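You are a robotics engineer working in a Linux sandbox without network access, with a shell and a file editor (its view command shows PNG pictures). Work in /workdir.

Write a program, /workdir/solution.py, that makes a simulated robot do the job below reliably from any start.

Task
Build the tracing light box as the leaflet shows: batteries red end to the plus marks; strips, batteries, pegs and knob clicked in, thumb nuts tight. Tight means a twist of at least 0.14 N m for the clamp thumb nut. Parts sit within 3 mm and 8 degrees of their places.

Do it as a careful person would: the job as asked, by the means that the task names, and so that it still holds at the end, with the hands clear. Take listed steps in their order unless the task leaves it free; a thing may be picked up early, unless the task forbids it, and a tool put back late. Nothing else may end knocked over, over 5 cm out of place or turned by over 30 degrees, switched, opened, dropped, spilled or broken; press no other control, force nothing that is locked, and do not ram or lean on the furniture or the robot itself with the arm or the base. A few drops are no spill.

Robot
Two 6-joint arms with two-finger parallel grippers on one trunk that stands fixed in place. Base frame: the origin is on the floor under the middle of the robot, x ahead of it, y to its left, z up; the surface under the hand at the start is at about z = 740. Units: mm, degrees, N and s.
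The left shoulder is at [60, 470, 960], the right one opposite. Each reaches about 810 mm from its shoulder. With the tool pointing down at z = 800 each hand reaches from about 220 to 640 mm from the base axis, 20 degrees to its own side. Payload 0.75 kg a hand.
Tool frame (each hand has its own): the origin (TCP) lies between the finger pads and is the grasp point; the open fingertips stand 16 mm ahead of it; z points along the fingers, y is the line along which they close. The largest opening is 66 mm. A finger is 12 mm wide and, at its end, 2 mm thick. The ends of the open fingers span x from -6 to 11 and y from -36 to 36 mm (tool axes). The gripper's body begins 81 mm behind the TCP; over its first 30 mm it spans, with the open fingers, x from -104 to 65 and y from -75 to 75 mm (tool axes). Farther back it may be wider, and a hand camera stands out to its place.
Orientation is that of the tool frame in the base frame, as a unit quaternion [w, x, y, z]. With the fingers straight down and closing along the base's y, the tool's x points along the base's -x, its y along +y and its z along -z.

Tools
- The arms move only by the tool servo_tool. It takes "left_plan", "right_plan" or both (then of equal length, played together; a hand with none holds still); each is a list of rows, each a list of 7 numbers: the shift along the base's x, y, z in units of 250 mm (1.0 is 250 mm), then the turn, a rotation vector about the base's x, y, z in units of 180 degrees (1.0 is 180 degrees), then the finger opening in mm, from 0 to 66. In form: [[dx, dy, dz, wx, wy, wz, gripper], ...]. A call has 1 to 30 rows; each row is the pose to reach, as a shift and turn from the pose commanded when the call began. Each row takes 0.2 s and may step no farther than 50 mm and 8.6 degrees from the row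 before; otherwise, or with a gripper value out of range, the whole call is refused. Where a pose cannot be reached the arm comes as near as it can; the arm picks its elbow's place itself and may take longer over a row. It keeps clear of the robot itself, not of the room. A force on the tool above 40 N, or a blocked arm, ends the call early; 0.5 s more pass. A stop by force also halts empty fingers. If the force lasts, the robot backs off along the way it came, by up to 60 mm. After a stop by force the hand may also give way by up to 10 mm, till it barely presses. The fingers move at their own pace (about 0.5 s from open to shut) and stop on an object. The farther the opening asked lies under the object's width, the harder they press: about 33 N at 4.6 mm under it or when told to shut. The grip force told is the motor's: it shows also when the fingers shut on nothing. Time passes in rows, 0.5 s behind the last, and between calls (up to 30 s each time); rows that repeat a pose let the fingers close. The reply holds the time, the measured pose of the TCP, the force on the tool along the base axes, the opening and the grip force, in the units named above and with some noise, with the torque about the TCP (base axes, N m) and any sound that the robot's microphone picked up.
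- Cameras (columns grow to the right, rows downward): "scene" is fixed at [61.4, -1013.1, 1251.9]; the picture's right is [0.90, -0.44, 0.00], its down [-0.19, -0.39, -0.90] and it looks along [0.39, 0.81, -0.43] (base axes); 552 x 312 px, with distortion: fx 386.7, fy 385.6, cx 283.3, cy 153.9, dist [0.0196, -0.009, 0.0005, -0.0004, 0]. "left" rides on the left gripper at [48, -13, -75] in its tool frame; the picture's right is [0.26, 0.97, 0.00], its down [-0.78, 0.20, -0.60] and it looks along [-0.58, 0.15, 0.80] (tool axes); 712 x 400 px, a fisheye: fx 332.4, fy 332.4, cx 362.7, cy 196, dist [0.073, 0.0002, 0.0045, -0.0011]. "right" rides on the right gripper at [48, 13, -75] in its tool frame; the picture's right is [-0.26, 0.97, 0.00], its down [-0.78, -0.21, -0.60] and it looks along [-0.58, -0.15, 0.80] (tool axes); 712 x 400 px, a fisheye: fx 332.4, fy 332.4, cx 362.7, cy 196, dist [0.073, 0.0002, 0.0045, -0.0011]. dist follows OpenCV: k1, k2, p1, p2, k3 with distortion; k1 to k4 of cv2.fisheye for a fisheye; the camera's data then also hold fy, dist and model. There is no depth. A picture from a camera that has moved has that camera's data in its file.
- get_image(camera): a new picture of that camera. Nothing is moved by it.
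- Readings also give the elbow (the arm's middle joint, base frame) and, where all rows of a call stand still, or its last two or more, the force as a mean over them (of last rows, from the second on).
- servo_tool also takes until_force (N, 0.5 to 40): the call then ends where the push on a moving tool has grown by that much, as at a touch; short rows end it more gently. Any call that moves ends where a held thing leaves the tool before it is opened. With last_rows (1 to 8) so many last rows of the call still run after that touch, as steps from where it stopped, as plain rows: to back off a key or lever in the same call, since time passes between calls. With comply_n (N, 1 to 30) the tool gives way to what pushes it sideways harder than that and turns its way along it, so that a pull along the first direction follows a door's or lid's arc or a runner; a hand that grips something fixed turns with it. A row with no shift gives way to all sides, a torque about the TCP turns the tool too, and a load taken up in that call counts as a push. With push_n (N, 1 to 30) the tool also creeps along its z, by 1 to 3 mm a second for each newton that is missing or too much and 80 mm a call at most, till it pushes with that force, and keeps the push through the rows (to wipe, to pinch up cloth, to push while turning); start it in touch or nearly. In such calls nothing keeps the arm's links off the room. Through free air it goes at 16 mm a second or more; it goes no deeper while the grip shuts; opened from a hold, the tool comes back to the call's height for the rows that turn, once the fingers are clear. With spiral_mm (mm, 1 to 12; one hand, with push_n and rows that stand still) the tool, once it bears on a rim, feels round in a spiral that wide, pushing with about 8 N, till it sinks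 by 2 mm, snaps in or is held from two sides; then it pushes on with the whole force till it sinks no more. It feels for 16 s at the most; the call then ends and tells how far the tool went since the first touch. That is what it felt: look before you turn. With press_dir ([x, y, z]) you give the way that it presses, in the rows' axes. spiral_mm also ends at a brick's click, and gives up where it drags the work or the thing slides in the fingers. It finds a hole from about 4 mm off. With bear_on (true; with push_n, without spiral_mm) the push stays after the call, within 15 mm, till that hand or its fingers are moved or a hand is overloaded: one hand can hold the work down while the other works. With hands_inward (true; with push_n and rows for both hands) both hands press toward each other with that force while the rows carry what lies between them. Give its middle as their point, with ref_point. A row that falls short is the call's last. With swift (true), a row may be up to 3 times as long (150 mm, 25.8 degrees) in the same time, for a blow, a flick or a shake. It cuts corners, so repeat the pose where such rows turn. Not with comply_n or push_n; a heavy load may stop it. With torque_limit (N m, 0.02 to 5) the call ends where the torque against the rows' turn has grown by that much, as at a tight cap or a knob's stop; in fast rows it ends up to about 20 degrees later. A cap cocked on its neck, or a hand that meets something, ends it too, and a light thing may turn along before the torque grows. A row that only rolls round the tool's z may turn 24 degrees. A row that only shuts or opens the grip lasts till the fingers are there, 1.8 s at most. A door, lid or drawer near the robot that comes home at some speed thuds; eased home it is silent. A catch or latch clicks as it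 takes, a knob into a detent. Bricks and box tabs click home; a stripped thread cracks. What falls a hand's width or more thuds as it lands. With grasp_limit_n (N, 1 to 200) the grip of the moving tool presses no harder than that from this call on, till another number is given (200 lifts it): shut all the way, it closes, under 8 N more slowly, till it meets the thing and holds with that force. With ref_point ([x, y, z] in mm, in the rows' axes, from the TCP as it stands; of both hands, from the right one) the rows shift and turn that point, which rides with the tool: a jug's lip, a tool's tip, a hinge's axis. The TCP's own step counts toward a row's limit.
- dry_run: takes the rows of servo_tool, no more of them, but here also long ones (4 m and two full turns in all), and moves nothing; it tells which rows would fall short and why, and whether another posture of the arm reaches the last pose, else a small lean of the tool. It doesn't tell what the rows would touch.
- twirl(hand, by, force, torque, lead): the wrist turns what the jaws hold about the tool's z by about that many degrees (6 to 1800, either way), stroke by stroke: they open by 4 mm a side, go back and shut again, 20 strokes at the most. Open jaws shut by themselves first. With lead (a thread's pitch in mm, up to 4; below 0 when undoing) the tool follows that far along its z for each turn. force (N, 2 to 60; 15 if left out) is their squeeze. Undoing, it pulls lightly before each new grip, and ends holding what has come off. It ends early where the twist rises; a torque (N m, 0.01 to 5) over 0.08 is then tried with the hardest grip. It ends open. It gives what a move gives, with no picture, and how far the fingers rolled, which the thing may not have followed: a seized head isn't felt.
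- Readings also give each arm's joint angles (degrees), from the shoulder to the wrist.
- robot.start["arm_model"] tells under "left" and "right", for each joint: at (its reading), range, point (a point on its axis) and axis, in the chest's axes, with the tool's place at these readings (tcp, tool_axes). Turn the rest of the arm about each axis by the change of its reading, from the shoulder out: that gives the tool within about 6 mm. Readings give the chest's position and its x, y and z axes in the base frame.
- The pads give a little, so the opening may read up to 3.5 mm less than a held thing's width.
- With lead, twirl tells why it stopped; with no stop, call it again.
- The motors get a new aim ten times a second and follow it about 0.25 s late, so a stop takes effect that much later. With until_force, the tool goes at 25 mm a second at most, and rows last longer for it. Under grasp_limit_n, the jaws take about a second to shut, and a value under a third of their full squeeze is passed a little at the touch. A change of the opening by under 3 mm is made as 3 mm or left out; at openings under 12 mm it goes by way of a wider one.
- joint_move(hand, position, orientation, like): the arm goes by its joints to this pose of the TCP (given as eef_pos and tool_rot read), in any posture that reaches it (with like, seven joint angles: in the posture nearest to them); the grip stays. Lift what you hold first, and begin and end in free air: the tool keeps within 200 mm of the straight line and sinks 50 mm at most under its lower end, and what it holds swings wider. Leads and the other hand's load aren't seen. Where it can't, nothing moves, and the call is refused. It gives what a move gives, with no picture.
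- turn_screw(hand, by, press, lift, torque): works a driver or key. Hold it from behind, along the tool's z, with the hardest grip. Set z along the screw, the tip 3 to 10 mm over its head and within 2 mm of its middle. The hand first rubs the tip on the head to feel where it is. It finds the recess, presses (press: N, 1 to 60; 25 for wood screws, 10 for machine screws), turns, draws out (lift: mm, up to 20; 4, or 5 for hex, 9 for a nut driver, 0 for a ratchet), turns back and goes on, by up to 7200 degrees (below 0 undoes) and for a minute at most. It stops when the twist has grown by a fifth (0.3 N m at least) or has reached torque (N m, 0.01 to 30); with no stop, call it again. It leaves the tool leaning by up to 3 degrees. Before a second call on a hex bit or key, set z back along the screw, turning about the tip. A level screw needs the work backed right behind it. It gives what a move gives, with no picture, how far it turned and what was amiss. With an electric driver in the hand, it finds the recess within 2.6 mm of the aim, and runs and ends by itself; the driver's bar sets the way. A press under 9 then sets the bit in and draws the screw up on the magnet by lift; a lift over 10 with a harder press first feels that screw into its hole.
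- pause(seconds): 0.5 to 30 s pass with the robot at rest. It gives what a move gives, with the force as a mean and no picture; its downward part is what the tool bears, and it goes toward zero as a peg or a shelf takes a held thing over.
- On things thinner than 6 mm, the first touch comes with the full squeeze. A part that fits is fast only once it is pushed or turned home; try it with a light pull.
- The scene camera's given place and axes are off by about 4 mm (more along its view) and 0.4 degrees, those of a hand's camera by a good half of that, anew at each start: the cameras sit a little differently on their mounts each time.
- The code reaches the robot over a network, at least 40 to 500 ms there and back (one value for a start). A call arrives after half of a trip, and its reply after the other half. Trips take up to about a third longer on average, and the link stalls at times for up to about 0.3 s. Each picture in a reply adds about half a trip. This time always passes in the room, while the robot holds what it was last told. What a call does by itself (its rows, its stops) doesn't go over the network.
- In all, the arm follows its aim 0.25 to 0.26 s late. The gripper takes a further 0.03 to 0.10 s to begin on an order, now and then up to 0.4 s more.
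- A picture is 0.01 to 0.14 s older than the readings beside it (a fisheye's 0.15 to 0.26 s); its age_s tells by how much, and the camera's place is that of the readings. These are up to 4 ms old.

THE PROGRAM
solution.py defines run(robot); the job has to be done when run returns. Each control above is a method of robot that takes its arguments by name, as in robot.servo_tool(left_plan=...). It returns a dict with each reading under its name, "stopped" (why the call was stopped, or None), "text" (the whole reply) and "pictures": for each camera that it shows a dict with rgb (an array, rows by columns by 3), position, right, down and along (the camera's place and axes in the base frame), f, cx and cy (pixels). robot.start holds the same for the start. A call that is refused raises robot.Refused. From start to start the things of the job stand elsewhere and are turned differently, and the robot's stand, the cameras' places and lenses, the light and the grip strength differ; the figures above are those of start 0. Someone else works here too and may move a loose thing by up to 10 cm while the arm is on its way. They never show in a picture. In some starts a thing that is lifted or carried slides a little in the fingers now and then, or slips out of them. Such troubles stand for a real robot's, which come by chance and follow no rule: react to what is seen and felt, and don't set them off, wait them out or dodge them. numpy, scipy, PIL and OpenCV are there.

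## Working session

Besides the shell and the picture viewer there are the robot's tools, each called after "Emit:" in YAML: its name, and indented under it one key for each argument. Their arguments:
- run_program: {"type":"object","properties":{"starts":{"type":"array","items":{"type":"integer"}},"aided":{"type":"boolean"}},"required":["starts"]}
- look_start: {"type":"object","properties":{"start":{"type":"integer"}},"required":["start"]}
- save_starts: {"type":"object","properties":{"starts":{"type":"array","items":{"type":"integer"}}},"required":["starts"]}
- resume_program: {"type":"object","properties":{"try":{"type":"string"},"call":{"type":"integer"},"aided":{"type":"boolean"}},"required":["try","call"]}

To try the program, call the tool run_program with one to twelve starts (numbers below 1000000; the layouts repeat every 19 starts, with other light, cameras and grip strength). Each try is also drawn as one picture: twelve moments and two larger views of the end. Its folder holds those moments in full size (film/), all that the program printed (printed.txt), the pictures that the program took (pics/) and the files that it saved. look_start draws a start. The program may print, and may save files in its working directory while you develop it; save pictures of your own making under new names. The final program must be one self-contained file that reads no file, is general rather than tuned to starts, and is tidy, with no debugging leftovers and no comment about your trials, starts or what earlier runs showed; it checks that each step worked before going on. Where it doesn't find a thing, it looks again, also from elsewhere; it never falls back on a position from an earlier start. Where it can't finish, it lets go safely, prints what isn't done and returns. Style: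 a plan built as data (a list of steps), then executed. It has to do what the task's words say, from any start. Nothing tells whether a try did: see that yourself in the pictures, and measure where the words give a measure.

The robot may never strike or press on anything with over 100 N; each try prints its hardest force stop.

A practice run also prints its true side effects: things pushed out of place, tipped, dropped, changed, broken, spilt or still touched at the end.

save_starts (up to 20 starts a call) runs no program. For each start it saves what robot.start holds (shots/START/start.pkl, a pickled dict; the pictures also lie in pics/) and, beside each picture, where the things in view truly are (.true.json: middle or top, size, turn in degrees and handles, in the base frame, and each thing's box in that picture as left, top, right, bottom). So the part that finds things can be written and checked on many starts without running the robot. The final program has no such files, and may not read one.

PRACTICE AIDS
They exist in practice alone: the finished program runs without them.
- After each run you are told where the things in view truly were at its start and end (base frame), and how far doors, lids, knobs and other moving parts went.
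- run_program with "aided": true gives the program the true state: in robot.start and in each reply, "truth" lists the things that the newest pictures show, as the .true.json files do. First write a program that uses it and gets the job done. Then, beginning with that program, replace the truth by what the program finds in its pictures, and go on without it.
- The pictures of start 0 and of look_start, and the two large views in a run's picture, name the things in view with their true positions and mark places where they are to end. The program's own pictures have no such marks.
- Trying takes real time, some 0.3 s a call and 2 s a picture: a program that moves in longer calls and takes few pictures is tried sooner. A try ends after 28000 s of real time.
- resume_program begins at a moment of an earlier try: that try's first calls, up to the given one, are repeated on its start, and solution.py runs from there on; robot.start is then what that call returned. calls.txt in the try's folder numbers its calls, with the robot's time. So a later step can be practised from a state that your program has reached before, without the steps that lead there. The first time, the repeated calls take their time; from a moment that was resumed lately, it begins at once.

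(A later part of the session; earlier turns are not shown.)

```bash
cd /workdir && cat src/d_see.py src/e_things.py src/f_rig.py
```

```text
# ----------------------------------------------------------------------------------------------
# Pictures, and fitting shapes to the edges in them
# ----------------------------------------------------------------------------------------------

MAT_HUE = np.array([0.77, 1, 0.885])


def colour_cast(rgb):
    """A camera's colour cast, judged by the green mat; None if it sees too little of that."""
    pixels = cv2.blur(rgb, (5, 5))[::3, ::3].reshape(-1, 3).astype(float)
    r, g, b = pixels.T
    mat = (r + b < 1.8 * g) & (r < 0.93 * g) & (g > 60) & (g < 230)
    return np.median(pixels[mat] / g[mat, None], axis=0) / MAT_HUE if mat.sum() > 1500 else None


def balanced(rgb, cast):
    """A picture without its colour cast; what is burnt out stays white."""
    image = cv2.GaussianBlur(rgb.astype(np.float32), (0, 0), 0.7)
    share = ramp(image.min(2, keepdims=True), 252, 200)
    return np.minimum(image * (1 + share * (1 / cast - 1)), 255).astype(np.float32)


class Picture:
    """One fisheye picture. self.pose is the camera's pose as best known."""

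    def __init__(self, data, cast):
        self.rgb = np.asarray(data["rgb"])
        own = colour_cast(self.rgb)
        self.cast = cast if own is None else own
        self.image = balanced(self.rgb, self.cast)
        self.focal = np.array([data["f"], data.get("fy", data["f"])], float)
        self.centre = np.array([data["cx"], data["cy"]], float)
        self.lens = np.array(data["dist"], float)
        u, _, v = np.linalg.svd(np.column_stack([data["right"], data["down"], data["along"]]))
        self.told = pose(data["position"], u @ v)
        self.pose = self.told
        self.free = np.ones(self.rgb.shape[:2], bool)
        self.paints, self.reading, self.registered = None, None, False

    def _bend(self, theta):
        t, k = theta * theta, self.lens
        return 1 + t * (k[0] + t * (k[1] + t * (k[2] + t * k[3])))

    def pixel(self, q):
        """Pixels of points given in the camera's frame."""
        r = np.hypot(q[..., 0], q[..., 1]) + 1e-12
        theta = np.minimum(np.arctan2(r, q[..., 2]), 1.7)
        return q[..., :2] * (theta * self._bend(theta) / r)[..., None] * self.focal + self.centre

    def project(self, points):
        return self.pixel((np.asarray(points, float) - self.pose[:3, 3]) @ self.pose[:3, :3])

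    def rays(self, pixels):
        m = (np.asarray(pixels, float) - self.centre) / self.focal
        theta = r = np.linalg.norm(m, axis=-1) + 1e-12
        for _ in range(6):
            theta = r / self._bend(theta)
        return np.concatenate([m * (np.sin(theta) / r)[..., None], np.cos(theta)[..., None]], -1) @ self.pose[:3, :3].T

    def on_level(self, pixels, height):
        rays = self.rays(pixels)
        return self.pose[:3, 3] + rays * ((height - self.pose[2, 3]) / np.minimum(rays[..., 2], -1e-3))[..., None]

    def shows(self, pixels, border=2):
        """Whether the pixels lie in the picture and not on the hand's own fingers."""
        rows, columns = self.free.shape
        u, v = np.round(pixels[..., 0]).astype(int), np.round(pixels[..., 1]).astype(int)
        inside = (u >= border) & (u < columns - border) & (v >= border) & (v < rows - border)
        return inside & self.free[np.clip(v, 0, rows - 1), np.clip(u, 0, columns - 1)]

    def colours(self, pixels):
        pixels = np.asarray(pixels, np.float32)
        if not pixels.size:
            return np.zeros(pixels.shape[:-1] + (3,))
        grid = pixels.reshape(len(pixels), -1, 2)
        found = cv2.remap(self.image, grid[..., 0], grid[..., 1], cv2.INTER_CUBIC, borderMode=cv2.BORDER_REPLICATE)
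        return found.reshape(pixels.shape[:-1] + (3,))


class Edges:
    """Points on the visible edges of one body of a scene, and the edges found near each in a picture."""

    PEAKS = 4

    def __init__(self, picture, bodies, index, reach, lines=None, spacing=4):
        self.picture = picture
        shape, T = bodies[index]
        scene, eye = Scene(bodies), picture.pose[:3, 3]
        solid, scaled, tangent = shape.edges(apply(inv(T), eye))
        local = shape.points(solid, scaled)
        if lines is not None:
            local, tangent = np.vstack([local, lines[0]]), np.vstack([tangent, lines[1]])
            solid, scaled = np.r_[solid, np.full(len(lines[0]), -1)], np.vstack([scaled, lines[0]])
        points = apply(T, local)
        pixels = picture.project(points)
        keep = np.flatnonzero(picture.shows(pixels))
        run = picture.project(points[keep] + 0.2 * tangent[keep] @ T[:3, :3].T) - pixels[keep]
        normal = unit(run)[:, ::-1] * (1, -1)
        cell = np.c_[pixels[keep] // spacing, solid[keep], np.round(normal * 1.5)].astype(np.int64)
        first = np.unique(cell @ (1, 1000, 10 ** 6, 10 ** 10, 10 ** 11), return_index=True)[1]
        keep, normal = keep[first], normal[first]
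        points, pixels, solid = points[keep], pixels[keep], solid[keep]
        line = solid < 0
        distance = np.linalg.norm(points - eye, axis=1)
        sides = []
        for side in (-1, 1):
            depth, hit, facing = scene.cast(eye, picture.rays(pixels + side * normal * np.where(line, 3, 1.3)[:, None]))
            sides.append((depth, hit, *scene.looks(hit, facing)))
        (_, hit0, paint0, colour0), (_, hit1, paint1, colour1) = sides
        own = solid + scene.first[index]
        hidden = scene.cast(eye, unit(points - eye))[0] < distance - 0.6
        change = colour1 - colour0
        strong = np.linalg.norm(change, axis=1) > 28
        shiny = (paint0 == PAINT["steel"]) | (paint1 == PAINT["steel"])
        step_edge = ((hit0 == own) | (hit1 == own)) & strong & ~shiny
        good = ~hidden & np.where(line, (paint0 == PAINT["mat"]) & (paint1 == PAINT["mat"]), step_edge)
        self.local, self.solid, self.scaled = local[keep][good], solid[good], scaled[keep][good]
        self.pixels, self.normal, self.line = pixels[good], normal[good], line[good]
        self.crease = (paint0 == paint1)[good] & ~self.line
        self._search(colour0[good], colour1[good], reach)

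    def _search(self, before, after, reach):
        steps = np.arange(-reach - 3, reach + 3.01, 0.5)
        pixels = self.pixels[:, None] + steps[:, None] * self.normal[:, None]
        seen = self.picture.colours(pixels)
        change = seen[:, 7:-3] - seen[:, 3:-7]
        size = np.linalg.norm(change, axis=2)
        level = seen[:, 5:-5].mean(2) + 25
        along = np.einsum("nsc,nc->ns", change, unit(after - before))
        hue = [np.linalg.norm(chroma(found) - chroma(wanted)[:, None], axis=2)
               for found, wanted in ((seen[:, :-10], before), (seen[:, 10:], after))]
        tinted = np.linalg.norm(chroma(after) - chroma(before), axis=1) > 0.15
        turned = tinted[:, None] & (np.einsum("nsc,nc->ns", chroma(seen[:, 10:]) - chroma(seen[:, :-10]),
                                              unit(chroma(after) - chroma(before))) > 0.08)
        response = np.where(turned | self.crease[:, None], size, np.maximum(along, 0))
        quality = np.minimum(response / level / 0.22, 1) * np.exp(-(hue[0] ** 2 + hue[1] ** 2) / 0.1)
        quality[self.crease] *= 0.6
        grey = seen.mean(2)
        ridge = grey[:, 5:-5] - (grey[:, :-10] + grey[:, 10:]) / 2
        lopsided = np.abs(grey[:, :-10] - grey[:, 10:])
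        response[self.line] = ridge[self.line]
        quality[self.line] = (np.clip((ridge - 0.5 * lopsided) / level / 0.035, 0, 1)
                              * np.exp(-(hue[0] ** 2 + hue[1] ** 2) / 0.05))[self.line]
        quality *= self.picture.shows(pixels[:, 5:-5])
        left, middle, right = response[:, :-2], response[:, 1:-1], response[:, 2:]
        wide = ndimage.maximum_filter1d(response, 7, axis=1)[:, 1:-1]
        score = np.where(middle >= wide, quality[:, 1:-1], 0)
        offset = steps[6:-6] + 0.25 * np.clip((left - right) / np.minimum(left - 2 * middle + right, -1e-6), -1, 1)
        best = np.argsort(-score, axis=1)[:, :self.PEAKS]
        self.offset, self.quality = np.take_along_axis(offset, best, 1), np.take_along_axis(score, best, 1)

    def across(self, T):
        """How far across the edge each point moves when the body has the pose T."""
        return ((self.picture.project(apply(T, self.local)) - self.pixels) * self.normal).sum(1)

    def slopes(self, T):
        here = self.across(T)
        return np.column_stack([(self.across(moved(T, 0.01 * e)) - here) / 0.01 for e in np.eye(6)])


def chroma(rgb):
    return (rgb + 12) / (rgb + 12).sum(-1, keepdims=True) * np.sqrt(3)


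def settle(slopes, offset, quality, stiffness, pull, starts, scales):
    """From each start, the step that best lays the points on found edges; the best of them, with its information."""
    x = starts
    for scale in scales:
        miss = offset - (x @ slopes.T)[..., None]
        like = quality * np.exp(-0.5 * (miss / scale) ** 2)
        share = like / (like.sum(2, keepdims=True) + 0.15)
        weight = share.sum(2) / (scale ** 2 * 3)
        aim = (share * offset).sum(2) / (scale ** 2 * 3)
        information = (slopes.T * weight[:, None]) @ slopes
        x = np.linalg.solve(information + stiffness, (aim @ slopes + stiffness @ pull)[..., None])[..., 0]
    miss = offset - (x @ slopes.T)[..., None]
    like = (quality * np.exp(-0.5 * (miss / max(scales[-1], 0.9)) ** 2)).max(2)
    best = np.argmax(like.sum(1) - 0.5 * np.einsum("ki,ij,kj->k", x - pull, stiffness, x - pull))
    return x[best], information[best], like[best]


@dataclass
class Fit:
    pose: np.ndarray
    match: float
    count: int
    information: np.ndarray
    edges: list = field(default_factory=list)


def fit_body(views, shape, guess, spread, reaches=(10, 4), lines=None, tries=24):
    """Fits a shape to views, each a picture with the other bodies in it. spread: the guess's 6 x 6 covariance."""
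    stiffness, T = np.linalg.inv(spread), guess
    chance = np.random.default_rng(0)
    fit = Fit(guess, 0.0, 0, np.zeros((6, 6)))
    for n, reach in enumerate(reaches):
        found = [Edges(picture, [(shape, T)] + others, 0, reach, lines, 4 if reach < 12 else 7)
                 for picture, others in views]
        if sum(len(e.local) for e in found) < 8:
            return Fit(guess, 0.0, 0, np.zeros((6, 6)))
        starts = np.zeros((1, 6))
        if n == 0:
            starts = np.vstack([starts, chance.multivariate_normal(np.zeros(6), spread, tries)])
        scales = np.r_[np.geomspace(max(reach / 3, 1.2), 1.0, 6), 0.7, 0.6]
        step, information, like = settle(np.vstack([e.slopes(T) for e in found]), np.vstack([e.offset for e in found]),
                                         np.vstack([e.quality for e in found]), stiffness, gap(T, guess), starts, scales)
        T = moved(T, step)
        fit = Fit(T, float(like.mean()), len(like), information, found)
    return fit
# ----------------------------------------------------------------------------------------------
# The kit. All places are in the board's frame: on the mat, under the middle of the four studs
# ----------------------------------------------------------------------------------------------

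TABLE_LEVEL = -9.0
MAT_X, MAT_Y = (-225, 105), (-410, 330)
STUDS = [(70, -78), (70, 78), (-70, -78), (-70, 78)]
HOLDERS_X, HOLDERS_Y, SHAFT_X = (-26, 4, 34, 64), -135, -59
POCKETS_Y = (-58, -29, 0, 29, 58)
RACK_X, RACK_HOLES = -185, (-56, 0, 56)
RACK = 2    # which of the board's solids it is
WALL_TOP, STUD_TOP = 29.6, 47.5
BOTH = (-1, 1)


def board_solids():
    parts = [block(MAT_X, MAT_Y, (-2, 0), "mat"), block(MAT_X, MAT_Y, (TABLE_LEVEL, -2), "wood"),
             block(span(RACK_X, 20), (-75, 75), (0, 8.8), "wood"),
             block((-80, 80), (-175, 90), (0, 10), "wood"), block((-60, 60), (-82, 82), (9, 10.3), "white"),
             rod(SHAFT_X, HOLDERS_Y, (10, 16), 8, "alloy"), rod(SHAFT_X, HOLDERS_Y, (16, 26), 3, "steel")]
    parts += [rod(RACK_X, y, (8.3, 8.85), 3.4, "hole") for y in RACK_HOLES]
    parts += [rod(x, y, (WALL_TOP, STUD_TOP), 2.8, "steel") for x, y in STUDS]
    for s in BOTH:
        parts += [block((s * 60, s * 80), (-90, 90), (10, WALL_TOP), "wood"),
                  block((-60, 60), (s * 82, s * 90), (10, WALL_TOP), "wood"),
                  block(span(10.3, 100), span(225 + s * 50, 9.8), (0, 7.5), "wood")]
        parts += [block(span(x, 25.3), span(225 + s * 60, 9.5), (0, 7.5), "wood") for x in (-180, -120)]
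        for y in POCKETS_Y:
            parts += [block((s * 49, s * 53), span(y, 18.6), (10, 18.6), "black")]
            parts += [block((s * 38, s * 49), (y + t * 7, y + t * 9.3), (10, 17.8), "black") for t in BOTH]
        for y, t in ((-175.7, -1), (90.7, 1)):
            parts += [block((s * 80.7, s * 86.6), (y - t * 14, y + t * 5.9), (0, 7.7), "wood"),
                      block((s * 66.7, s * 80.7), (y, y + t * 5.9), (0, 7.7), "wood")]
        parts += [block(span(x + s * 9.5, 4.4), span(y + t * 18, 4.4), (0, 4.7), "wood")
                  for x in (-170, -95) for y in (-245, -340.3) for t in BOTH]
    for x in HOLDERS_X:
        parts += [block(span(x, 8), span(HOLDERS_Y, 54), (10, 13.4), "black"),
                  block(span(x, 8), span(-169.4, 2), (10, 10.2), "red"),
                  block(span(x, 2), span(-169.4, 8), (10, 10.2), "red")]
        for s in BOTH:
            parts += [block(span(x, 12), (HOLDERS_Y + s * 26, HOLDERS_Y + s * 29), (10, 28), "steel")]
            parts += [block((x + t * 7.6, x + t * 10.3), span(HOLDERS_Y + s * 18, 5.6), (10, 20.9), "black") for t in BOTH]
    return parts


def grid_lines():
    marks = [(x, y, 0, 0, 1, 0) for x in np.arange(-210.2, 100, 50) for y in np.arange(-405, 315, 2.0)]
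    marks += [(x, y, 0, 1, 0, 0) for y in np.arange(-390.2, 315, 50) for x in np.arange(-220, 100, 2.0)]
    return np.split(np.array(marks), 2, axis=1)


BOARD, GRID, HERE = Shape(board_solids()), grid_lines(), np.eye(4)
FITTINGS = Shape(BOARD.solids[2:], 50)
TABLE = Shape([block((-250, 600), (-900, 900), (TABLE_LEVEL - 30, TABLE_LEVEL), "table")], 50)


def level(points):
    """The height of the bare mat or table at these places."""
    x, y = np.moveaxis(np.asarray(points)[..., :2], -1, 0)
    return np.where((x > MAT_X[0]) & (x < MAT_X[1]) & (y > MAT_Y[0]) & (y < MAT_Y[1]), 0.0, TABLE_LEVEL)


@dataclass
class Kind:
    """A sort of part. Its frame has z up when it is built in; a battery's z points to its red end."""
    shape: Shape
    paints: tuple         # those it is told by
    rests: list           # how it can lie: axes, and the turn about the vertical after which it looks the same
    pinches: list         # how it can be held: the line of the jaws, the width, the middle, and a cost
    twins: list           # the turns in its own frame that leave it as good as it was
    round: bool = False
    raised: float = 0.0   # by the blocks that it is laid out on
    pitch: float = 0.0    # of a row of like marks along its x
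    sockets: tuple = ()   # places where it may stand upright in the rack


def drilled(x, y, zs, radius):
    return rod(x, y, (zs[0] - 0.02, zs[1] + 0.02), radius, "hole")


def bar(paint, ticks, holes):
    return Shape([block((-10, 10), (-90, 90), (-4, 4), paint)] + [drilled(0, y, (-4, 4), r) for y, r in holes]
                 + [block((-8, 8), span(y, 2), (3.9, 4.03), "white") for y in ticks])


def along(line, width, direction, offsets, cost_per_mm=0.0, cost=0.0):
    return [(line, width, direction * offset, cost + cost_per_mm * abs(offset)) for offset in offsets]


UP, SIDEWAYS, UPSIDE_DOWN, ROLLED = np.eye(3), rot(Y, 90), rot(X, 180), rot(X, 90)
HALF_TURNS, SPINS = [UP, rot(Z, 180)], [rot(Z, a) for a in np.arange(0, 360, 10)]
PEG_SOCKETS = tuple((RACK_X, y, 14.7) for y in RACK_HOLES)
BAR_RESTS = [(UP, 180), (SIDEWAYS, 360)]
BAR_PINCHES = along(X, 20, Y, (0, -30, 30, -48, 48, -64, 64), 0.012) + along(Z, 8, Y, (0, -48, 48), 0.012)
KINDS = {
    "panel": Kind(Shape([block((-80, 80), (-90, 90), (-2, 2), "white")]
                        + [block((-24.8, 24.8), (s * 80, s * 90), (2, 14), "grey") for s in BOTH]
                        + [drilled(x, y, (-2, 2), 3.5) for x, y in STUDS]),
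                  ("white", "grey"), [(UP, 180)], [(Y, 10, np.array([0, s * 85, 7]), 0) for s in BOTH], HALF_TURNS, raised=7.5),
    "scale bar": Kind(bar("white", [], [(-78, 3.55), (78, 3.55)]), ("white",), BAR_RESTS, BAR_PINCHES, HALF_TURNS, raised=7.5),
    "peg bar": Kind(bar("black", (-58, -20, 20, 58), [(-78, 3.55), (78, 3.55), (-40, 3.3), (0, 3.3), (40, 3.3)]),
                    ("black",), BAR_RESTS, BAR_PINCHES, HALF_TURNS, raised=7.5),
    "battery": Kind(Shape([rod(0, 0, (-24.8, 11.2), 6.9, "blue"), rod(0, 0, (11.2, 24), 6.95, "red")]),
                    ("blue", "red"), [(SIDEWAYS, 360)], along(X, 14, Z, (0, -10, 10, -18, 18), 0.15), SPINS, True),
    "strip": Kind(Shape([block((-47.8, 47.8), (-5.85, 5.85), (-6.3, 6.2), "alloy"), block((-43, 43), (-5.2, 5.2), (6, 6.3), "white")]
                        + [block(span(x, 5), (-2.5, 2.5), (6, 6.5), "led") for x in np.arange(-35, 36, 10)]),
                  ("white", "led"), [(UP, 180), (ROLLED, 360), (UPSIDE_DOWN, 180)],
                  along(Y, 12, X, (0, -20, 20), 0.1) + along(Z, 13, X, (0, -25, 25), 0.02), HALF_TURNS, pitch=10),
    "nut": Kind(Shape([rod(0, 0, (-3.5, 6.4), 10.3, "brass"), rod(0, 0, (-6.4, -3.5), 7, "brass"), drilled(0, 0, (-6.4, 6.4), 3.1)]),
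                ("brass",), [(UP, 0), (SIDEWAYS, 360), (UPSIDE_DOWN, 0)], along(X, 20.6, Z, (1.5,)) + along(Z, 13, Z, (0,)), SPINS, True),
    "round peg": Kind(Shape([rod(0, 0, (-5.9, 5.9), 5.9, "orange"), rod(0, 0, (-12.5, -5.9), 2.8, "orange")]),
                      ("orange",), [(SIDEWAYS, 360), (UPSIDE_DOWN, 0)], along(X, 12, Z, (0,)), SPINS, True, sockets=PEG_SOCKETS),
    "flat peg": Kind(Shape([block((-3.5, 3.5), (-8.8, 8.8), (-5.9, 5.9), "orange"), block((-2.6, 2.6), (-2.9, 2.9), (-12.7, -5.9), "orange")]),
                     ("orange",), [(SIDEWAYS, 360), (ROLLED, 360), (UPSIDE_DOWN, 180), (rot(X, 49), 360)],
                     along(Y, 18, Z, (0,)) + along(X, 7, Z, (0,)), HALF_TURNS, sockets=PEG_SOCKETS),
    "knob": Kind(Shape([rod(0, 0, (-8, 8), 10.8, "black"), drilled(0, 0, (-8, 3), 3.4)]),
                 ("black",), [(UP, 0), (UPSIDE_DOWN, 0), (SIDEWAYS, 360)],
                 along(X, 22, Z, (0,)) + along(Z, 16, Z, (0,), cost=0.5), SPINS, True),
}


@dataclass(eq=False)
class Thing:
    name: str
    pose: np.ndarray
    worth: float      # how sure the pictures are of it
    built_in: bool = False
    clicked: bool = False
    setbacks: int = 0           # how often it could not be taken
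    balks: int = 0              # how often it would not go home from its guides
    ambiguous: bool = False     # whether the pictures would also allow it to lie another way up
    laid: list = field(default_factory=list)    # how it has been laid down so far

    @property
    def kind(self):
        return KINDS[self.name]

    @property
    def shape(self):
        return self.kind.shape
# ----------------------------------------------------------------------------------------------
# What is known of the robot's errors and of its place at the board
# ----------------------------------------------------------------------------------------------

class Calibration:
    """A Kalman filter. For each arm: joint offsets, joint play and camera mount; then the base's pose."""

    OFFSET = np.array([1.0, 1.0, 1.0, 2.2, 2.2, 2.2])
    PLAY = np.array([0.08, 0.05, 0.05, 0.15, 0.12, 0.15])
    MOUNT = np.array([2.0, 2.0, 2.0, 0.2, 0.2, 0.2])
    BASE = np.array([15.0, 15.0, 5.0, 0.05, 0.05, 3.0])
    FIRST = dict(left=0, right=18)

    def __init__(self):
        self.base = pose((0, 0, -749))
        self.state = np.zeros(42)
        self.spread = np.diag(np.r_[np.tile(np.r_[self.OFFSET, self.PLAY, self.MOUNT], 2), self.BASE] ** 2)

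    def offsets(self, side, state=None):
        own = (self.state if state is None else state)[self.FIRST[side]:]
        return own[:6] + own[6:12]

    def mount(self, side, state=None):
        return moved(camera_mount(side), (self.state if state is None else state)[self.FIRST[side] + 12:][:6])

    def base_pose(self, state=None):
        return moved(HERE, (self.state if state is None else state)[36:]) @ self.base

    def tool(self, side, joints, told, state=None):
        """The tool's pose at the board, from its joint angles and its pose as told."""
        bent = links(side, joints + self.offsets(side, state))[0] @ inv(links(side, joints)[0])
        return self.base_pose(state) @ bent @ told

    def camera(self, side, joints, told, state=None):
        return self.tool(side, joints, told, state) @ self.mount(side, state)

    def board_slopes(self, side, joints, told):
        """How the board seems to step in a picture for a change of each entry of the state."""
        here = self.camera(side, joints, told)
        slopes = np.zeros((6, 42))
        for k in np.r_[self.FIRST[side]:self.FIRST[side] + 18, 36:42]:
            there = self.camera(side, joints, told, self.state + 1e-3 * np.eye(42)[k])
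            slopes[:, k] = gap(HERE, here @ inv(there)) / 1e-3
        return slopes

    def learn(self, slopes, step, information):
        """Takes in a step that was fitted with this filter's own spread as its prior."""
        gain = self.spread @ slopes.T
        prior = slopes @ gain
        self.state = self.state + gain @ np.linalg.solve(prior, step)
        self.spread = self.spread - gain @ np.linalg.solve(np.eye(6) + information @ prior, information) @ gain.T
        self.spread = (self.spread + self.spread.T) / 2

    def arm_moved(self, side, change):
        """The play in the joints is the less known the farther they have turned."""
        own = self.FIRST[side] + 6 + np.arange(6)
        kept = np.ones(42)
        kept[own] = np.exp(-(np.abs(change) + 0.2 * np.abs(change).max()) / 8)
        self.state *= kept
        self.spread *= np.outer(kept, kept)
        self.spread[own, own] += self.PLAY ** 2 * (1 - kept[own] ** 2)

    def forget_board(self):
        """From now on the board is known only as well as its mat gives it."""
        self.state[36:], self.spread[36:], self.spread[:, 36:] = 0, 0, 0
        self.spread[36:, 36:] = np.diag(self.BASE ** 2)

    def board_moved(self, by, degrees):
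        self.spread[36:, 36:] += np.diag(np.array([by, by, 0, 0, 0, degrees]) ** 2)


def is_mat(rgb):
    r, g, b = np.moveaxis(rgb, -1, 0)
    return (g > 1.1 * r + 3) & (g > 1.02 * b) & (g > 45)


def rough_board(pictures):
    """The board's pose in the pictures' frame to a few centimetres, from where they show the green mat."""
    cell, size = 6, 260
    votes, seen = np.zeros((size, size), np.float32), np.zeros((size, size), np.float32)
    centre = np.mean([p.pose[:2, 3] for p in pictures], 0)
    ground = np.dstack([*np.meshgrid(*[(np.arange(size) - size / 2) * cell] * 2), np.zeros((size, size))])
    ground[..., :2] += centre
    for picture in pictures:
        pixels = picture.project(ground)
        shown = picture.shows(pixels) & (np.linalg.norm(ground - picture.pose[:3, 3], axis=2) < 2.5 * picture.pose[2, 3])
        votes += shown * np.where(is_mat(picture.colours(pixels)), 1.0, -0.6)
        seen += shown
    best = (0.0, None)
    for yaw in range(-24, 25, 3):
        x, y, _ = np.moveaxis((ground - np.r_[centre, 0])[50:-50, 50:-50] @ rot(Z, yaw), -1, 0)
        mat = (x > MAT_X[0]) & (x < MAT_X[1]) & (y > MAT_Y[0]) & (y < MAT_Y[1])
        template = (mat & ~((np.abs(x) < 85) & (y > -180) & (y < 95))).astype(np.float32)
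        _, score, _, at = cv2.minMaxLoc(cv2.matchTemplate(votes / np.maximum(seen, 1), template, cv2.TM_CCORR))
        if score > best[0]:
            best = score, pose(np.r_[centre + (np.array(at) - 50) * cell, 0], rot(Z, yaw))
    return best[1] if best[0] > 300 else None


def finger_step(picture, mount, opening, spread):
    """The step of the camera's mount that lays the fingers' edges on those in the picture, with its information."""
    along = [np.linspace(0.04, 0.85, 22), np.linspace(0.2, 0.8, 8), np.linspace(0.04, 0.85, 22)]
    points = np.vstack([a + (b - a) * u[:, None] for (a, b), u in zip(FINGER_EDGES, along)])
    runs = np.repeat(unit(FINGER_EDGES[:, 1] - FINGER_EDGES[:, 0]), [len(u) for u in along], axis=0)
    ahead, inner = (np.vstack(both_fingers(p, opening)) for p in (points + 0.3 * runs, np.tile((3, 3, 3), (len(points), 1))))
    points = np.vstack(both_fingers(points, opening))
    step, information = np.zeros(6), np.zeros((6, 6))
    for reach in (18, 9, 4, 2):
        def pixels_at(where, change):
            return picture.pixel(apply(inv(moved(mount, step + change)), where))
        pixels = pixels_at(points, 0)
        normal = unit(pixels_at(ahead, 0) - pixels)[:, ::-1] * (1, -1)
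        normal *= np.sign(((pixels - pixels_at(inner, 0)) * normal).sum(1))[:, None]
        steps = np.arange(-reach - 2, reach + 2.1, 0.25)
        grey = picture.colours(pixels[:, None] + steps[:, None] * normal[:, None]).mean(2).clip(1) + 60
        rise = np.log(grey[:, 8:] / grey[:, :-8]) * (grey[:, :-8] < 190)
        near = np.exp(-0.5 * ((np.arange(rise.shape[1]) - rise.argmax(1)[:, None]) / 5) ** 2)
        share = near * np.maximum(grey[:, 8:] - grey[:, :-8], 0) ** 2
        offset = (share * steps[4:-4]).sum(1) / (share.sum(1) + 1e-9)
        slopes = np.column_stack([((pixels_at(points, 0.01 * e) - pixels) * normal).sum(1) / 0.01 for e in np.eye(6)])
        change, information, like = settle(slopes, offset[:, None], 1.0 * (rise.max(1) > 0.2)[:, None], np.linalg.inv(spread),
                                           -step, np.zeros((1, 6)), np.geomspace(reach / 1.5, 0.8, 6))
        step = step + change
    return (step, information) if like.mean() > 0.55 else None
```

```bash
cd /workdir && cat src/g_arm.py src/k_world.py
```

```text
# ----------------------------------------------------------------------------------------------
# Moving a soft arm
# ----------------------------------------------------------------------------------------------

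STIFFNESS = np.array([3700.0, 3900.0, 3600.0, 1000.0, 1000.0, 1000.0])   # N mm for a degree
ROW_UNITS = np.array([250, 250, 250, 180, 180, 180])
REACH, LEAST_PITCH, OPEN, EMPTY = 603.0, 6.0, 66.0, 2.0


def give(side, joints):
    """By how many degrees each joint sags under the arm's weight, and how far friction holds it back."""
    tool, elbow, wrist, axes = links(side, joints)
    hand = wrist + 100 * tool[:3, 2]

    def torque(joint, pivot, at):
        return axes[joint] @ np.cross(at - pivot, -Z)
    sag = np.array([0, 0.00245 * torque(1, shoulder(side), hand), 0.0019 * torque(2, elbow, hand),
                    0.005 * torque(3, wrist, hand), 0.005 * torque(4, wrist, hand), 0])
    return sag, np.array([0.31, 0.12, 0.26, 0.15, 0.12, 0.15]) + np.array([0, 0.5, 0.25, 0.2, 0.2, 0]) * np.abs(sag)


def eased(count):
    u = np.arange(1, count + 1) / count
    return u * u * (3 - 2 * u)


class Arm:
    """One arm. Poses are those of the tool at the board; joint angles are as the arm reads them."""

    def __init__(self, robot, calibration, side):
        self.robot, self.calibration, self.side = robot, calibration, side
        self.joints, self.command, self.anchored, self.held, self.hold = None, None, False, None, None
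        self.shunned = {}    # for a kind of part, the added cost of grips that have failed
        self.clicked = self.resisted = False
        self.cast = np.ones(3)
        self.take(robot.start)
        self.jaws = min(OPEN, round(self.opening))

    def take(self, reply):
        def read(name):
            return reply[f"{self.side}_{name}"]
        joints = np.delete(np.array(read("joint angles"), float), 2)
        if self.joints is not None:
            self.calibration.arm_moved(self.side, joints - self.joints)
        self.joints, self.opening, self.reply = joints, read("opening"), reply
        self.told = pose(read("eef_pos"), Rotation.from_quat(np.roll(read("tool_rot"), -1)).as_matrix())
        self.wrench = np.r_[read("contact_force"), read("ft_torque")]
        self.listen(reply)

    def listen(self, reply):
        sounds = " ".join(line for line in reply["text"].splitlines() if "heard" in line)
        self.clicked |= "snap" in sounds or "click" in sounds

    @property
    def tool(self):
        return self.calibration.tool(self.side, self.joints, self.told)

    def tool_at(self, joints):
        return self.calibration.base_pose() @ links(self.side, joints + self.calibration.offsets(self.side))[0]

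    def leeway(self, tools):
        """For tool poses: the joint angles, and the mm or degrees that they leave to the nearest limit."""
        offsets = self.calibration.offsets(self.side)
        joints, stretch = postures(self.side, inv(self.calibration.base_pose()) @ tools)
        joints = joints - offsets
        spare = np.minimum(joints - JOINT_LOW, JOINT_HIGH - joints).min(-1)
        return joints, np.minimum(np.minimum(spare, joints[..., 4] - LEAST_PITCH), np.minimum(REACH - stretch, 1.5 * (joints[..., 2] - 20)))

    def solve(self, tool, spare=4.0):
        """The joint angles for a tool pose, or None where the arm cannot take it."""
        joints, leeway = self.leeway(tool)
        return joints if leeway > spare else None

    def exact_joints(self):
        """The joint angles, more finely than they are read."""
        slopes = jacobian(self.side, self.joints)[:3, :3]
        miss = self.told[:3, 3] - links(self.side, self.joints)[0][:3, 3]
        return self.joints + np.r_[np.linalg.solve(slopes.T @ slopes + 4 * np.eye(3), slopes.T @ miss), 0, 0, 0]

    def bend(self, joints, force, at=None):
        """How far the motors' aim must lie beyond these angles for the tool to press with a force at a point."""
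        torque = np.cross(np.zeros(3) if at is None else at - self.tool_at(joints)[:3, 3], force)
        to_base = self.calibration.base_pose()[:3, :3]
        return np.r_[np.degrees(np.asarray(force, float) @ to_base), torque @ to_base] @ jacobian(self.side, joints) / STIFFNESS

    def aim(self, joints, way=0):
        """What the motors must be told for the arm to come to these angles, each joint moving its way."""
        sag, band = give(self.side, joints)
        return joints - sag + way * band

    def anchor(self):
        """Gives the motors a known aim at which the arm stays where it is."""
        self.command = self.aim(self.exact_joints())
        tool = links(self.side, self.command)[0]
        try:
            self.take(self.robot.joint_move(hand=self.side, position=tool[:3, 3].tolist(),
                                            orientation=np.roll(Rotation.from_matrix(tool[:3, :3]).as_quat(), 1).tolist(),
                                            like=np.insert(self.command, 2, 0).tolist()))
            self.anchored = True
        except self.robot.Refused:
            self.anchored = False

    def send(self, aims, jaws=None, **options):
        """Plays aims for the motors, a row each or more; tells whether they all ran."""
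        jaws = np.broadcast_to(self.jaws if jaws is None else jaws, len(aims))
        rows, last = [], self.command
        for aim, width in zip(aims, jaws):
            step = gap(links(self.side, last)[0], links(self.side, aim)[0])
            count = int(max(norm(step[:3]) / 44, norm(step[3:]) / 7.8) / (3 if options.get("swift") else 1)) + 1
            rows += [(last + (aim - last) * (k + 1) / count, float(width)) for k in range(count)]
            last = aim
        for first in range(0, len(rows), 30):
            part, start = rows[first:first + 30], links(self.side, self.command)[0]
            plan = [(gap(start, links(self.side, aim)[0]) / ROW_UNITS).tolist() + [width] for aim, width in part]
            self.take(self.robot.servo_tool(**{self.side + "_plan": plan}, **options))
            self.command, self.jaws = part[-1]
            self.resisted = "torque grew" in self.reply["text"]
            halted = self.reply["stopped"] or "out of reach" in self.reply["text"]
            if halted:
                self.anchor()
            if self.held and self.jaws == 0 and self.opening < EMPTY:
                raise Trouble(f"the {self.held.name} slipped out of the fingers")
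            if halted:
                return False
        return True

    def leading(self, path, start):
        """The aims that take the arm along a path of joint angles, and the way in which each joint arrives."""
        aims, last, way = [], start, np.zeros(6)
        for joints in path:
            moving = np.abs(joints - last) > 0.025
            way, last = np.where(moving, np.sign(joints - last), way), np.where(moving, joints, last)
            aims.append(self.aim(joints, way))
        return aims, way

    def follow(self, path, jaws=None, **options):
        """Goes along a path of joint angles and comes to rest at its end; tells whether nothing stopped it."""
        aims, way = self.leading(path, self.exact_joints())
        return self.send(aims + [aims[-1]] * 2 + [self.aim(path[-1], 0.3 * way)], jaws, **options)

    def sweep(self, corners, speed=30.0):
        """Joint angles along straight lines in joint space, about speed mm a row, easing in and out."""
        corners = np.array([self.exact_joints(), *corners])
        lengths = [max(norm(jacobian(self.side, (a + b) / 2)[:3] @ (b - a)), 4 * np.abs(b - a).max(), 1e-6)
                   for a, b in zip(corners, corners[1:])]
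        marks = np.r_[0, np.cumsum(lengths)]
        at = eased(int(marks[-1] / speed) + 2) * marks[-1]
        return np.column_stack([np.interp(at, marks, column) for column in corners.T])

    def line(self, start, end, count):
        """Joint angles along a straight line of the tool; None where that leaves the arm's reach."""
        path = [self.solve(moved(start, gap(start, end) * u), -3.5) for u in eased(count)]
        return None if any(joints is None for joints in path) else np.array(path)

    def glide(self, end, speed=8.0, jaws=None):
        """Moves the tool in a straight line, about speed mm a row."""
        step = gap(self.tool, end)
        path = self.line(self.tool, end, int(max(norm(step[:3]), 2.5 * norm(step[3:])) / speed) + 2)
        if path is None:
            raise Trouble("a place is out of reach")
        return self.follow(path, jaws)

    def miss(self, tool):
        """From the fingertips to where they are in this tool pose."""
        return apply(tool, TIP) - apply(self.tool, TIP)

    def relax(self):
        """Lets the arm stop pressing on whatever it touches."""
        self.send([self.aim(self.exact_joints())] * 2)

    def rock(self, tool, radius, rows, force=0.0, at=None):
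        """Circles the tool about a pose, in circles that die down, and presses down with a force at a point."""
        k = np.arange(1, rows + 1)
        radii = radius * np.minimum(np.minimum(4 * k / rows, 1), 2.4 * (1 - k / rows))
        circles = radii[:, None] * np.c_[np.cos(0.9 * k), np.sin(0.9 * k), 0 * k]
        path = self.leeway(np.array([shifted(tool, shift) for shift in circles]))[0]
        aims = self.leading(path, self.exact_joints())[0] + [self.aim(path[-1])] * 2
        return self.send(np.array(aims) + self.bend(path[-1], -force * Z, at=at))

    def set_jaws(self, width, **options):
        self.send([self.command] * 2, width, **options)
# ----------------------------------------------------------------------------------------------
# Looking
# ----------------------------------------------------------------------------------------------

SURVEY = dict(left=[(70, 290), (-185, 290), (-185, 90), (80, 70)],
              right=[(-185, -100), (-185, -300), (-185, -490), (60, -480), (90, -310), (90, -130)])
SECOND_SURVEY = dict(left=[(160, 420), (-60, 440), (-230, 420), (-60, 200), (-230, 190), (-60, 0), (140, 170)],
                     right=[(140, -30), (-60, -150), (-230, 0), (-230, -200), (-230, -400), (-60, -380), (-60, -580), (170, -560), (170, -380), (150, -220)])
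LOOKOUTS = [(330, 260, 1040), (400, 190, 1000), (260, 200, 1040)]
SIDE_VIEWS = [(75, -12), (-75, -12), (0, 12), (150, -12)]    # the hand's swing and tilt
STOCK = [{"panel": 1}, {"scale bar": 1}, {"peg bar": 1}, {"battery": 4}, {"strip": 5}, {"nut": 4},
         {"flat peg": 2, "round peg": 1}, {"knob": 1}]
SURE = 0.9    # the worth above which a part counts as found


class Bench:
    """The two arms, and what is known of the things before them."""

    def __init__(self, robot):
        self.robot, self.calibration, self.things = robot, Calibration(), []
        self.leaflet = pose((140, -20, TABLE_LEVEL), rot(Y, LEAFLET_LEAN))
        self.arms = {side: Arm(robot, self.calibration, side) for side in SIDE}
        self.landmark, self.in_landmark, self.heights, self.duds = BOARD, [], HEIGHTS, []
        self.home = self.begun = self.last_move = None

    def bodies(self, *but):
        held = {arm.held: arm.tool @ arm.hold for arm in self.arms.values() if arm.held}
        return [(thing.shape, held.get(thing, thing.pose)) for thing in self.things if thing not in but]

    def renew_landmark(self):
        """The large parts that are built in count as part of the board."""
        large = [thing for thing in self.things if thing.built_in and thing.shape.size > 60]
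        if large != self.in_landmark:
            self.in_landmark, self.landmark = large, joined([(BOARD, HERE)] + [(thing.shape, thing.pose) for thing in large])
            self.heights = height_map([(self.landmark, HERE)])

    def ground(self, point):
        return self.heights[np.abs(MAP_X - point[0]).argmin(), np.abs(MAP_Y - point[1]).argmin()]

    def photo(self, arm):
        """A picture of the arm's camera, with the pose that the calibration gives it."""
        reply = self.robot.get_image(camera=arm.side)
        arm.listen(reply)
        picture = Picture(reply["pictures"][arm.side], arm.cast)
        picture.reading, arm.cast = (arm.side, arm.joints, arm.told), picture.cast
        first = Calibration.FIRST[arm.side] + 12
        own = np.eye(42)[first:first + 6]
        spread = own @ self.calibration.spread @ own.T
        if arm.held is None and arm.opening > 60 and np.trace(spread[:3, :3]) > 0.03:
            found = finger_step(picture, self.calibration.mount(arm.side), arm.opening, spread + np.diag([0.1] * 3 + [1e-4] * 3))
            if found:
                self.calibration.learn(own, *found)
        picture.free = finger_mask(picture, self.calibration.mount(arm.side), arm.opening)
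        picture.pose = self.calibration.camera(*picture.reading)
        return picture

    def register(self, picture):
        """Fits the board in the picture and learns from that."""
        views = [(picture, self.bodies(*self.in_landmark))]
        slopes = self.calibration.board_slopes(*picture.reading)
        spread = slopes @ self.calibration.spread @ slopes.T
        ahead = picture.on_level(picture.centre - (0, 90), 0)
        sway = max(norm(picture.project(apply(moved(HERE, step), ahead)) - picture.project(ahead))
                   for step in np.linalg.cholesky(spread + 1e-9 * np.eye(6)).T)
        if sway > 6:
            rough = fit_body(views, self.landmark, HERE, spread, (40, 20), None, 100)
            picture.pose = inv(rough.pose) @ picture.pose
            fit = fit_body(views, self.landmark, HERE, spread / 9, (12, 6, 3), GRID, 60)
            fit.pose = rough.pose @ fit.pose
        else:
            fit = fit_body(views, self.landmark, HERE, spread, (int(6 + 3 * sway), 3), GRID, 12)
        picture.registered = fit.match > 0.3 and fit.count > 60
        trace("register", picture, fit)
        if not picture.registered:
            picture.pose = self.calibration.camera(*picture.reading)
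            return
        seen = inv(fit.pose) @ self.calibration.camera(*picture.reading)
        self.calibration.learn(slopes, gap(HERE, fit.pose), fit.information / 3)
        picture.pose = seen

    def look(self, arm):
        picture = self.photo(arm)
        self.register(picture)
        return picture

    def find_board(self):
        """Finds the board by its mat, from where the hands are, or else from lookouts high above the table."""
        pictures = []
        for lookout in (None, *LOOKOUTS):
            for arm in self.arms.values():
                if lookout:
                    self.park(arm, lookout)
                pictures.append(self.photo(arm))
            for picture in pictures:
                picture.pose = self.calibration.camera(*picture.reading)
            board = rough_board(pictures)
            if board is not None:
                self.calibration.base = inv(board) @ self.calibration.base_pose()
                self.calibration.forget_board()
                for picture in pictures:
                    picture.pose = self.calibration.camera(*picture.reading)
                    self.register(picture)
                if all(picture.registered for picture in pictures[-2:]):
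                    return [picture for picture in pictures if picture.registered]
        raise Trouble("the board cannot be found")

    def surroundings(self, but=None):
        return [(BOARD, HERE), (TABLE, HERE), (LEAFLET, self.leaflet), (TRUNK, self.calibration.base_pose())] + self.bodies(but)

    def room(self, scene, tools, opening, load=None, within=25.0):
        """How near the hand, and the points it carries, come to the scene at these tool poses."""
        return min(min(hand_room(scene, tool, opening, within),
                       within if load is None else scene.distance(apply(tool, load), within).min()) for tool in tools)

    def outward(self, arm, point):
        return heading(point - apply(self.calibration.base_pose(), shoulder(arm.side)))

    def raised(self, arm, joints, by):
        """Joint angles with the hand that much higher, and drawn in as far as the arm needs for that."""
        tool = arm.tool_at(joints)
        inward = -rot(Z, self.outward(arm, tool[:3, 3])) @ X
        options = (arm.solve(shifted(tool, by * Z + back * inward)) for back in (0, 8, 20, 40, 70, -25, -60))
        return next((found for found in options if found is not None), joints)

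    def travel(self, arm, joints, jaws=None):
        """Takes the hand to these joint angles through free air."""
        if not arm.anchored:
            arm.anchor()
        scene = Scene(self.surroundings(arm.held))
        load = None if arm.held is None else apply(arm.hold, arm.held.shape.skin)
        width = max(arm.opening, jaws or 0)
        ends = [arm.exact_joints(), joints]
        needed = min(14, self.room(scene, map(arm.tool_at, ends), width, load) - 2)
        top = max(arm.tool_at(end)[2, 3] for end in ends)
        best = (-np.inf, None)
        for rise in (None, 0, 35, 80, 140):
            over = [] if rise is None else [self.raised(arm, end, top + rise - arm.tool_at(end)[2, 3]) for end in ends]
            room = self.room(scene, map(arm.tool_at, arm.sweep(over + [joints], 22)), width, load)
            best = max(best, (room, over), key=lambda option: option[0])
            if room >= needed:
                break
        return arm.follow(arm.sweep(best[1] + [joints], 36 if arm.held is None else 28), jaws)

    def park(self, arm, place=(330, 430, 990)):
        """Takes the hand to a place on its own side, given from the robot's base."""
        joints = arm.solve(self.calibration.base_pose() @ pose(np.multiply(place, (1, -SIDE[arm.side], 1)), DOWN))
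        if np.abs(joints - arm.joints).max() > 6:
            self.travel(arm, joints)

    def viewpoint(self, arm, point, distance, swing=0, least_tilt=-12):
        """Joint angles from which the arm's camera sees a point clear of the fingers, steeply from above."""
        scene, mount = Scene(self.surroundings(arm.held)), self.calibration.mount(arm.side)
        aim = apply(mount, distance * unit((0, -0.28, 1)))
        for tilt, less in itertools.product(range(least_tilt, 45, 8), (1, 0.5)):
            axes = rot(Z, self.outward(arm, point)) @ rot(Y, -tilt) @ rot(Z, swing * less) @ DOWN
            tool = pose(point - axes @ aim, axes)
            joints = arm.solve(tool)
            if joints is not None and self.room(scene, [tool], OPEN) > 18:
                return joints
        return None

    def survey(self, round_trip):
        pictures = []
        for side, places in round_trip.items():
            arm = self.arms[side]
            self.make_way(arm)
            for place in places:
                joints = self.viewpoint(arm, np.r_[place, 0.0], 245)
                if joints is not None:
                    self.travel(arm, joints, OPEN)
                    pictures.append(self.look(arm))
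        return pictures

    def make_way(self, arm):
        for other in self.arms.values():
            if other is not arm:
                self.park(other)

    def free_cells(self):
        ahead, aside = np.moveaxis((MAP - self.leaflet[:2, 3]) @ rot(Z, heading(self.leaflet[:, 0]))[:2, :2], -1, 0)
        return (ahead < -4) | (np.abs(aside) > 212 + 0.5 * ahead)

    def missing(self):
        """For each group of like kinds, how many of each have not been found."""
        names = [thing.name for thing in self.things]
        groups = [{name: count - names.count(name) for name, count in group.items() if count > names.count(name)} for group in STOCK]
        return [group for group in groups if group]

    def take_stock(self, pictures):
        """Finds what is missing; places where a closer look showed nothing come last."""
        allowed = self.free_cells()
        for duds in (self.duds, [])[not self.duds:]:
            for wanted in self.missing():
                near = [np.linalg.norm(MAP - dud.pose[:2, 3], axis=2) < 15 for dud in duds if dud.name in wanted]
                self.things += search(wanted, pictures, [(BOARD, HERE)] + self.bodies(), self.heights, allowed & ~np.any(near, axis=0))
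```

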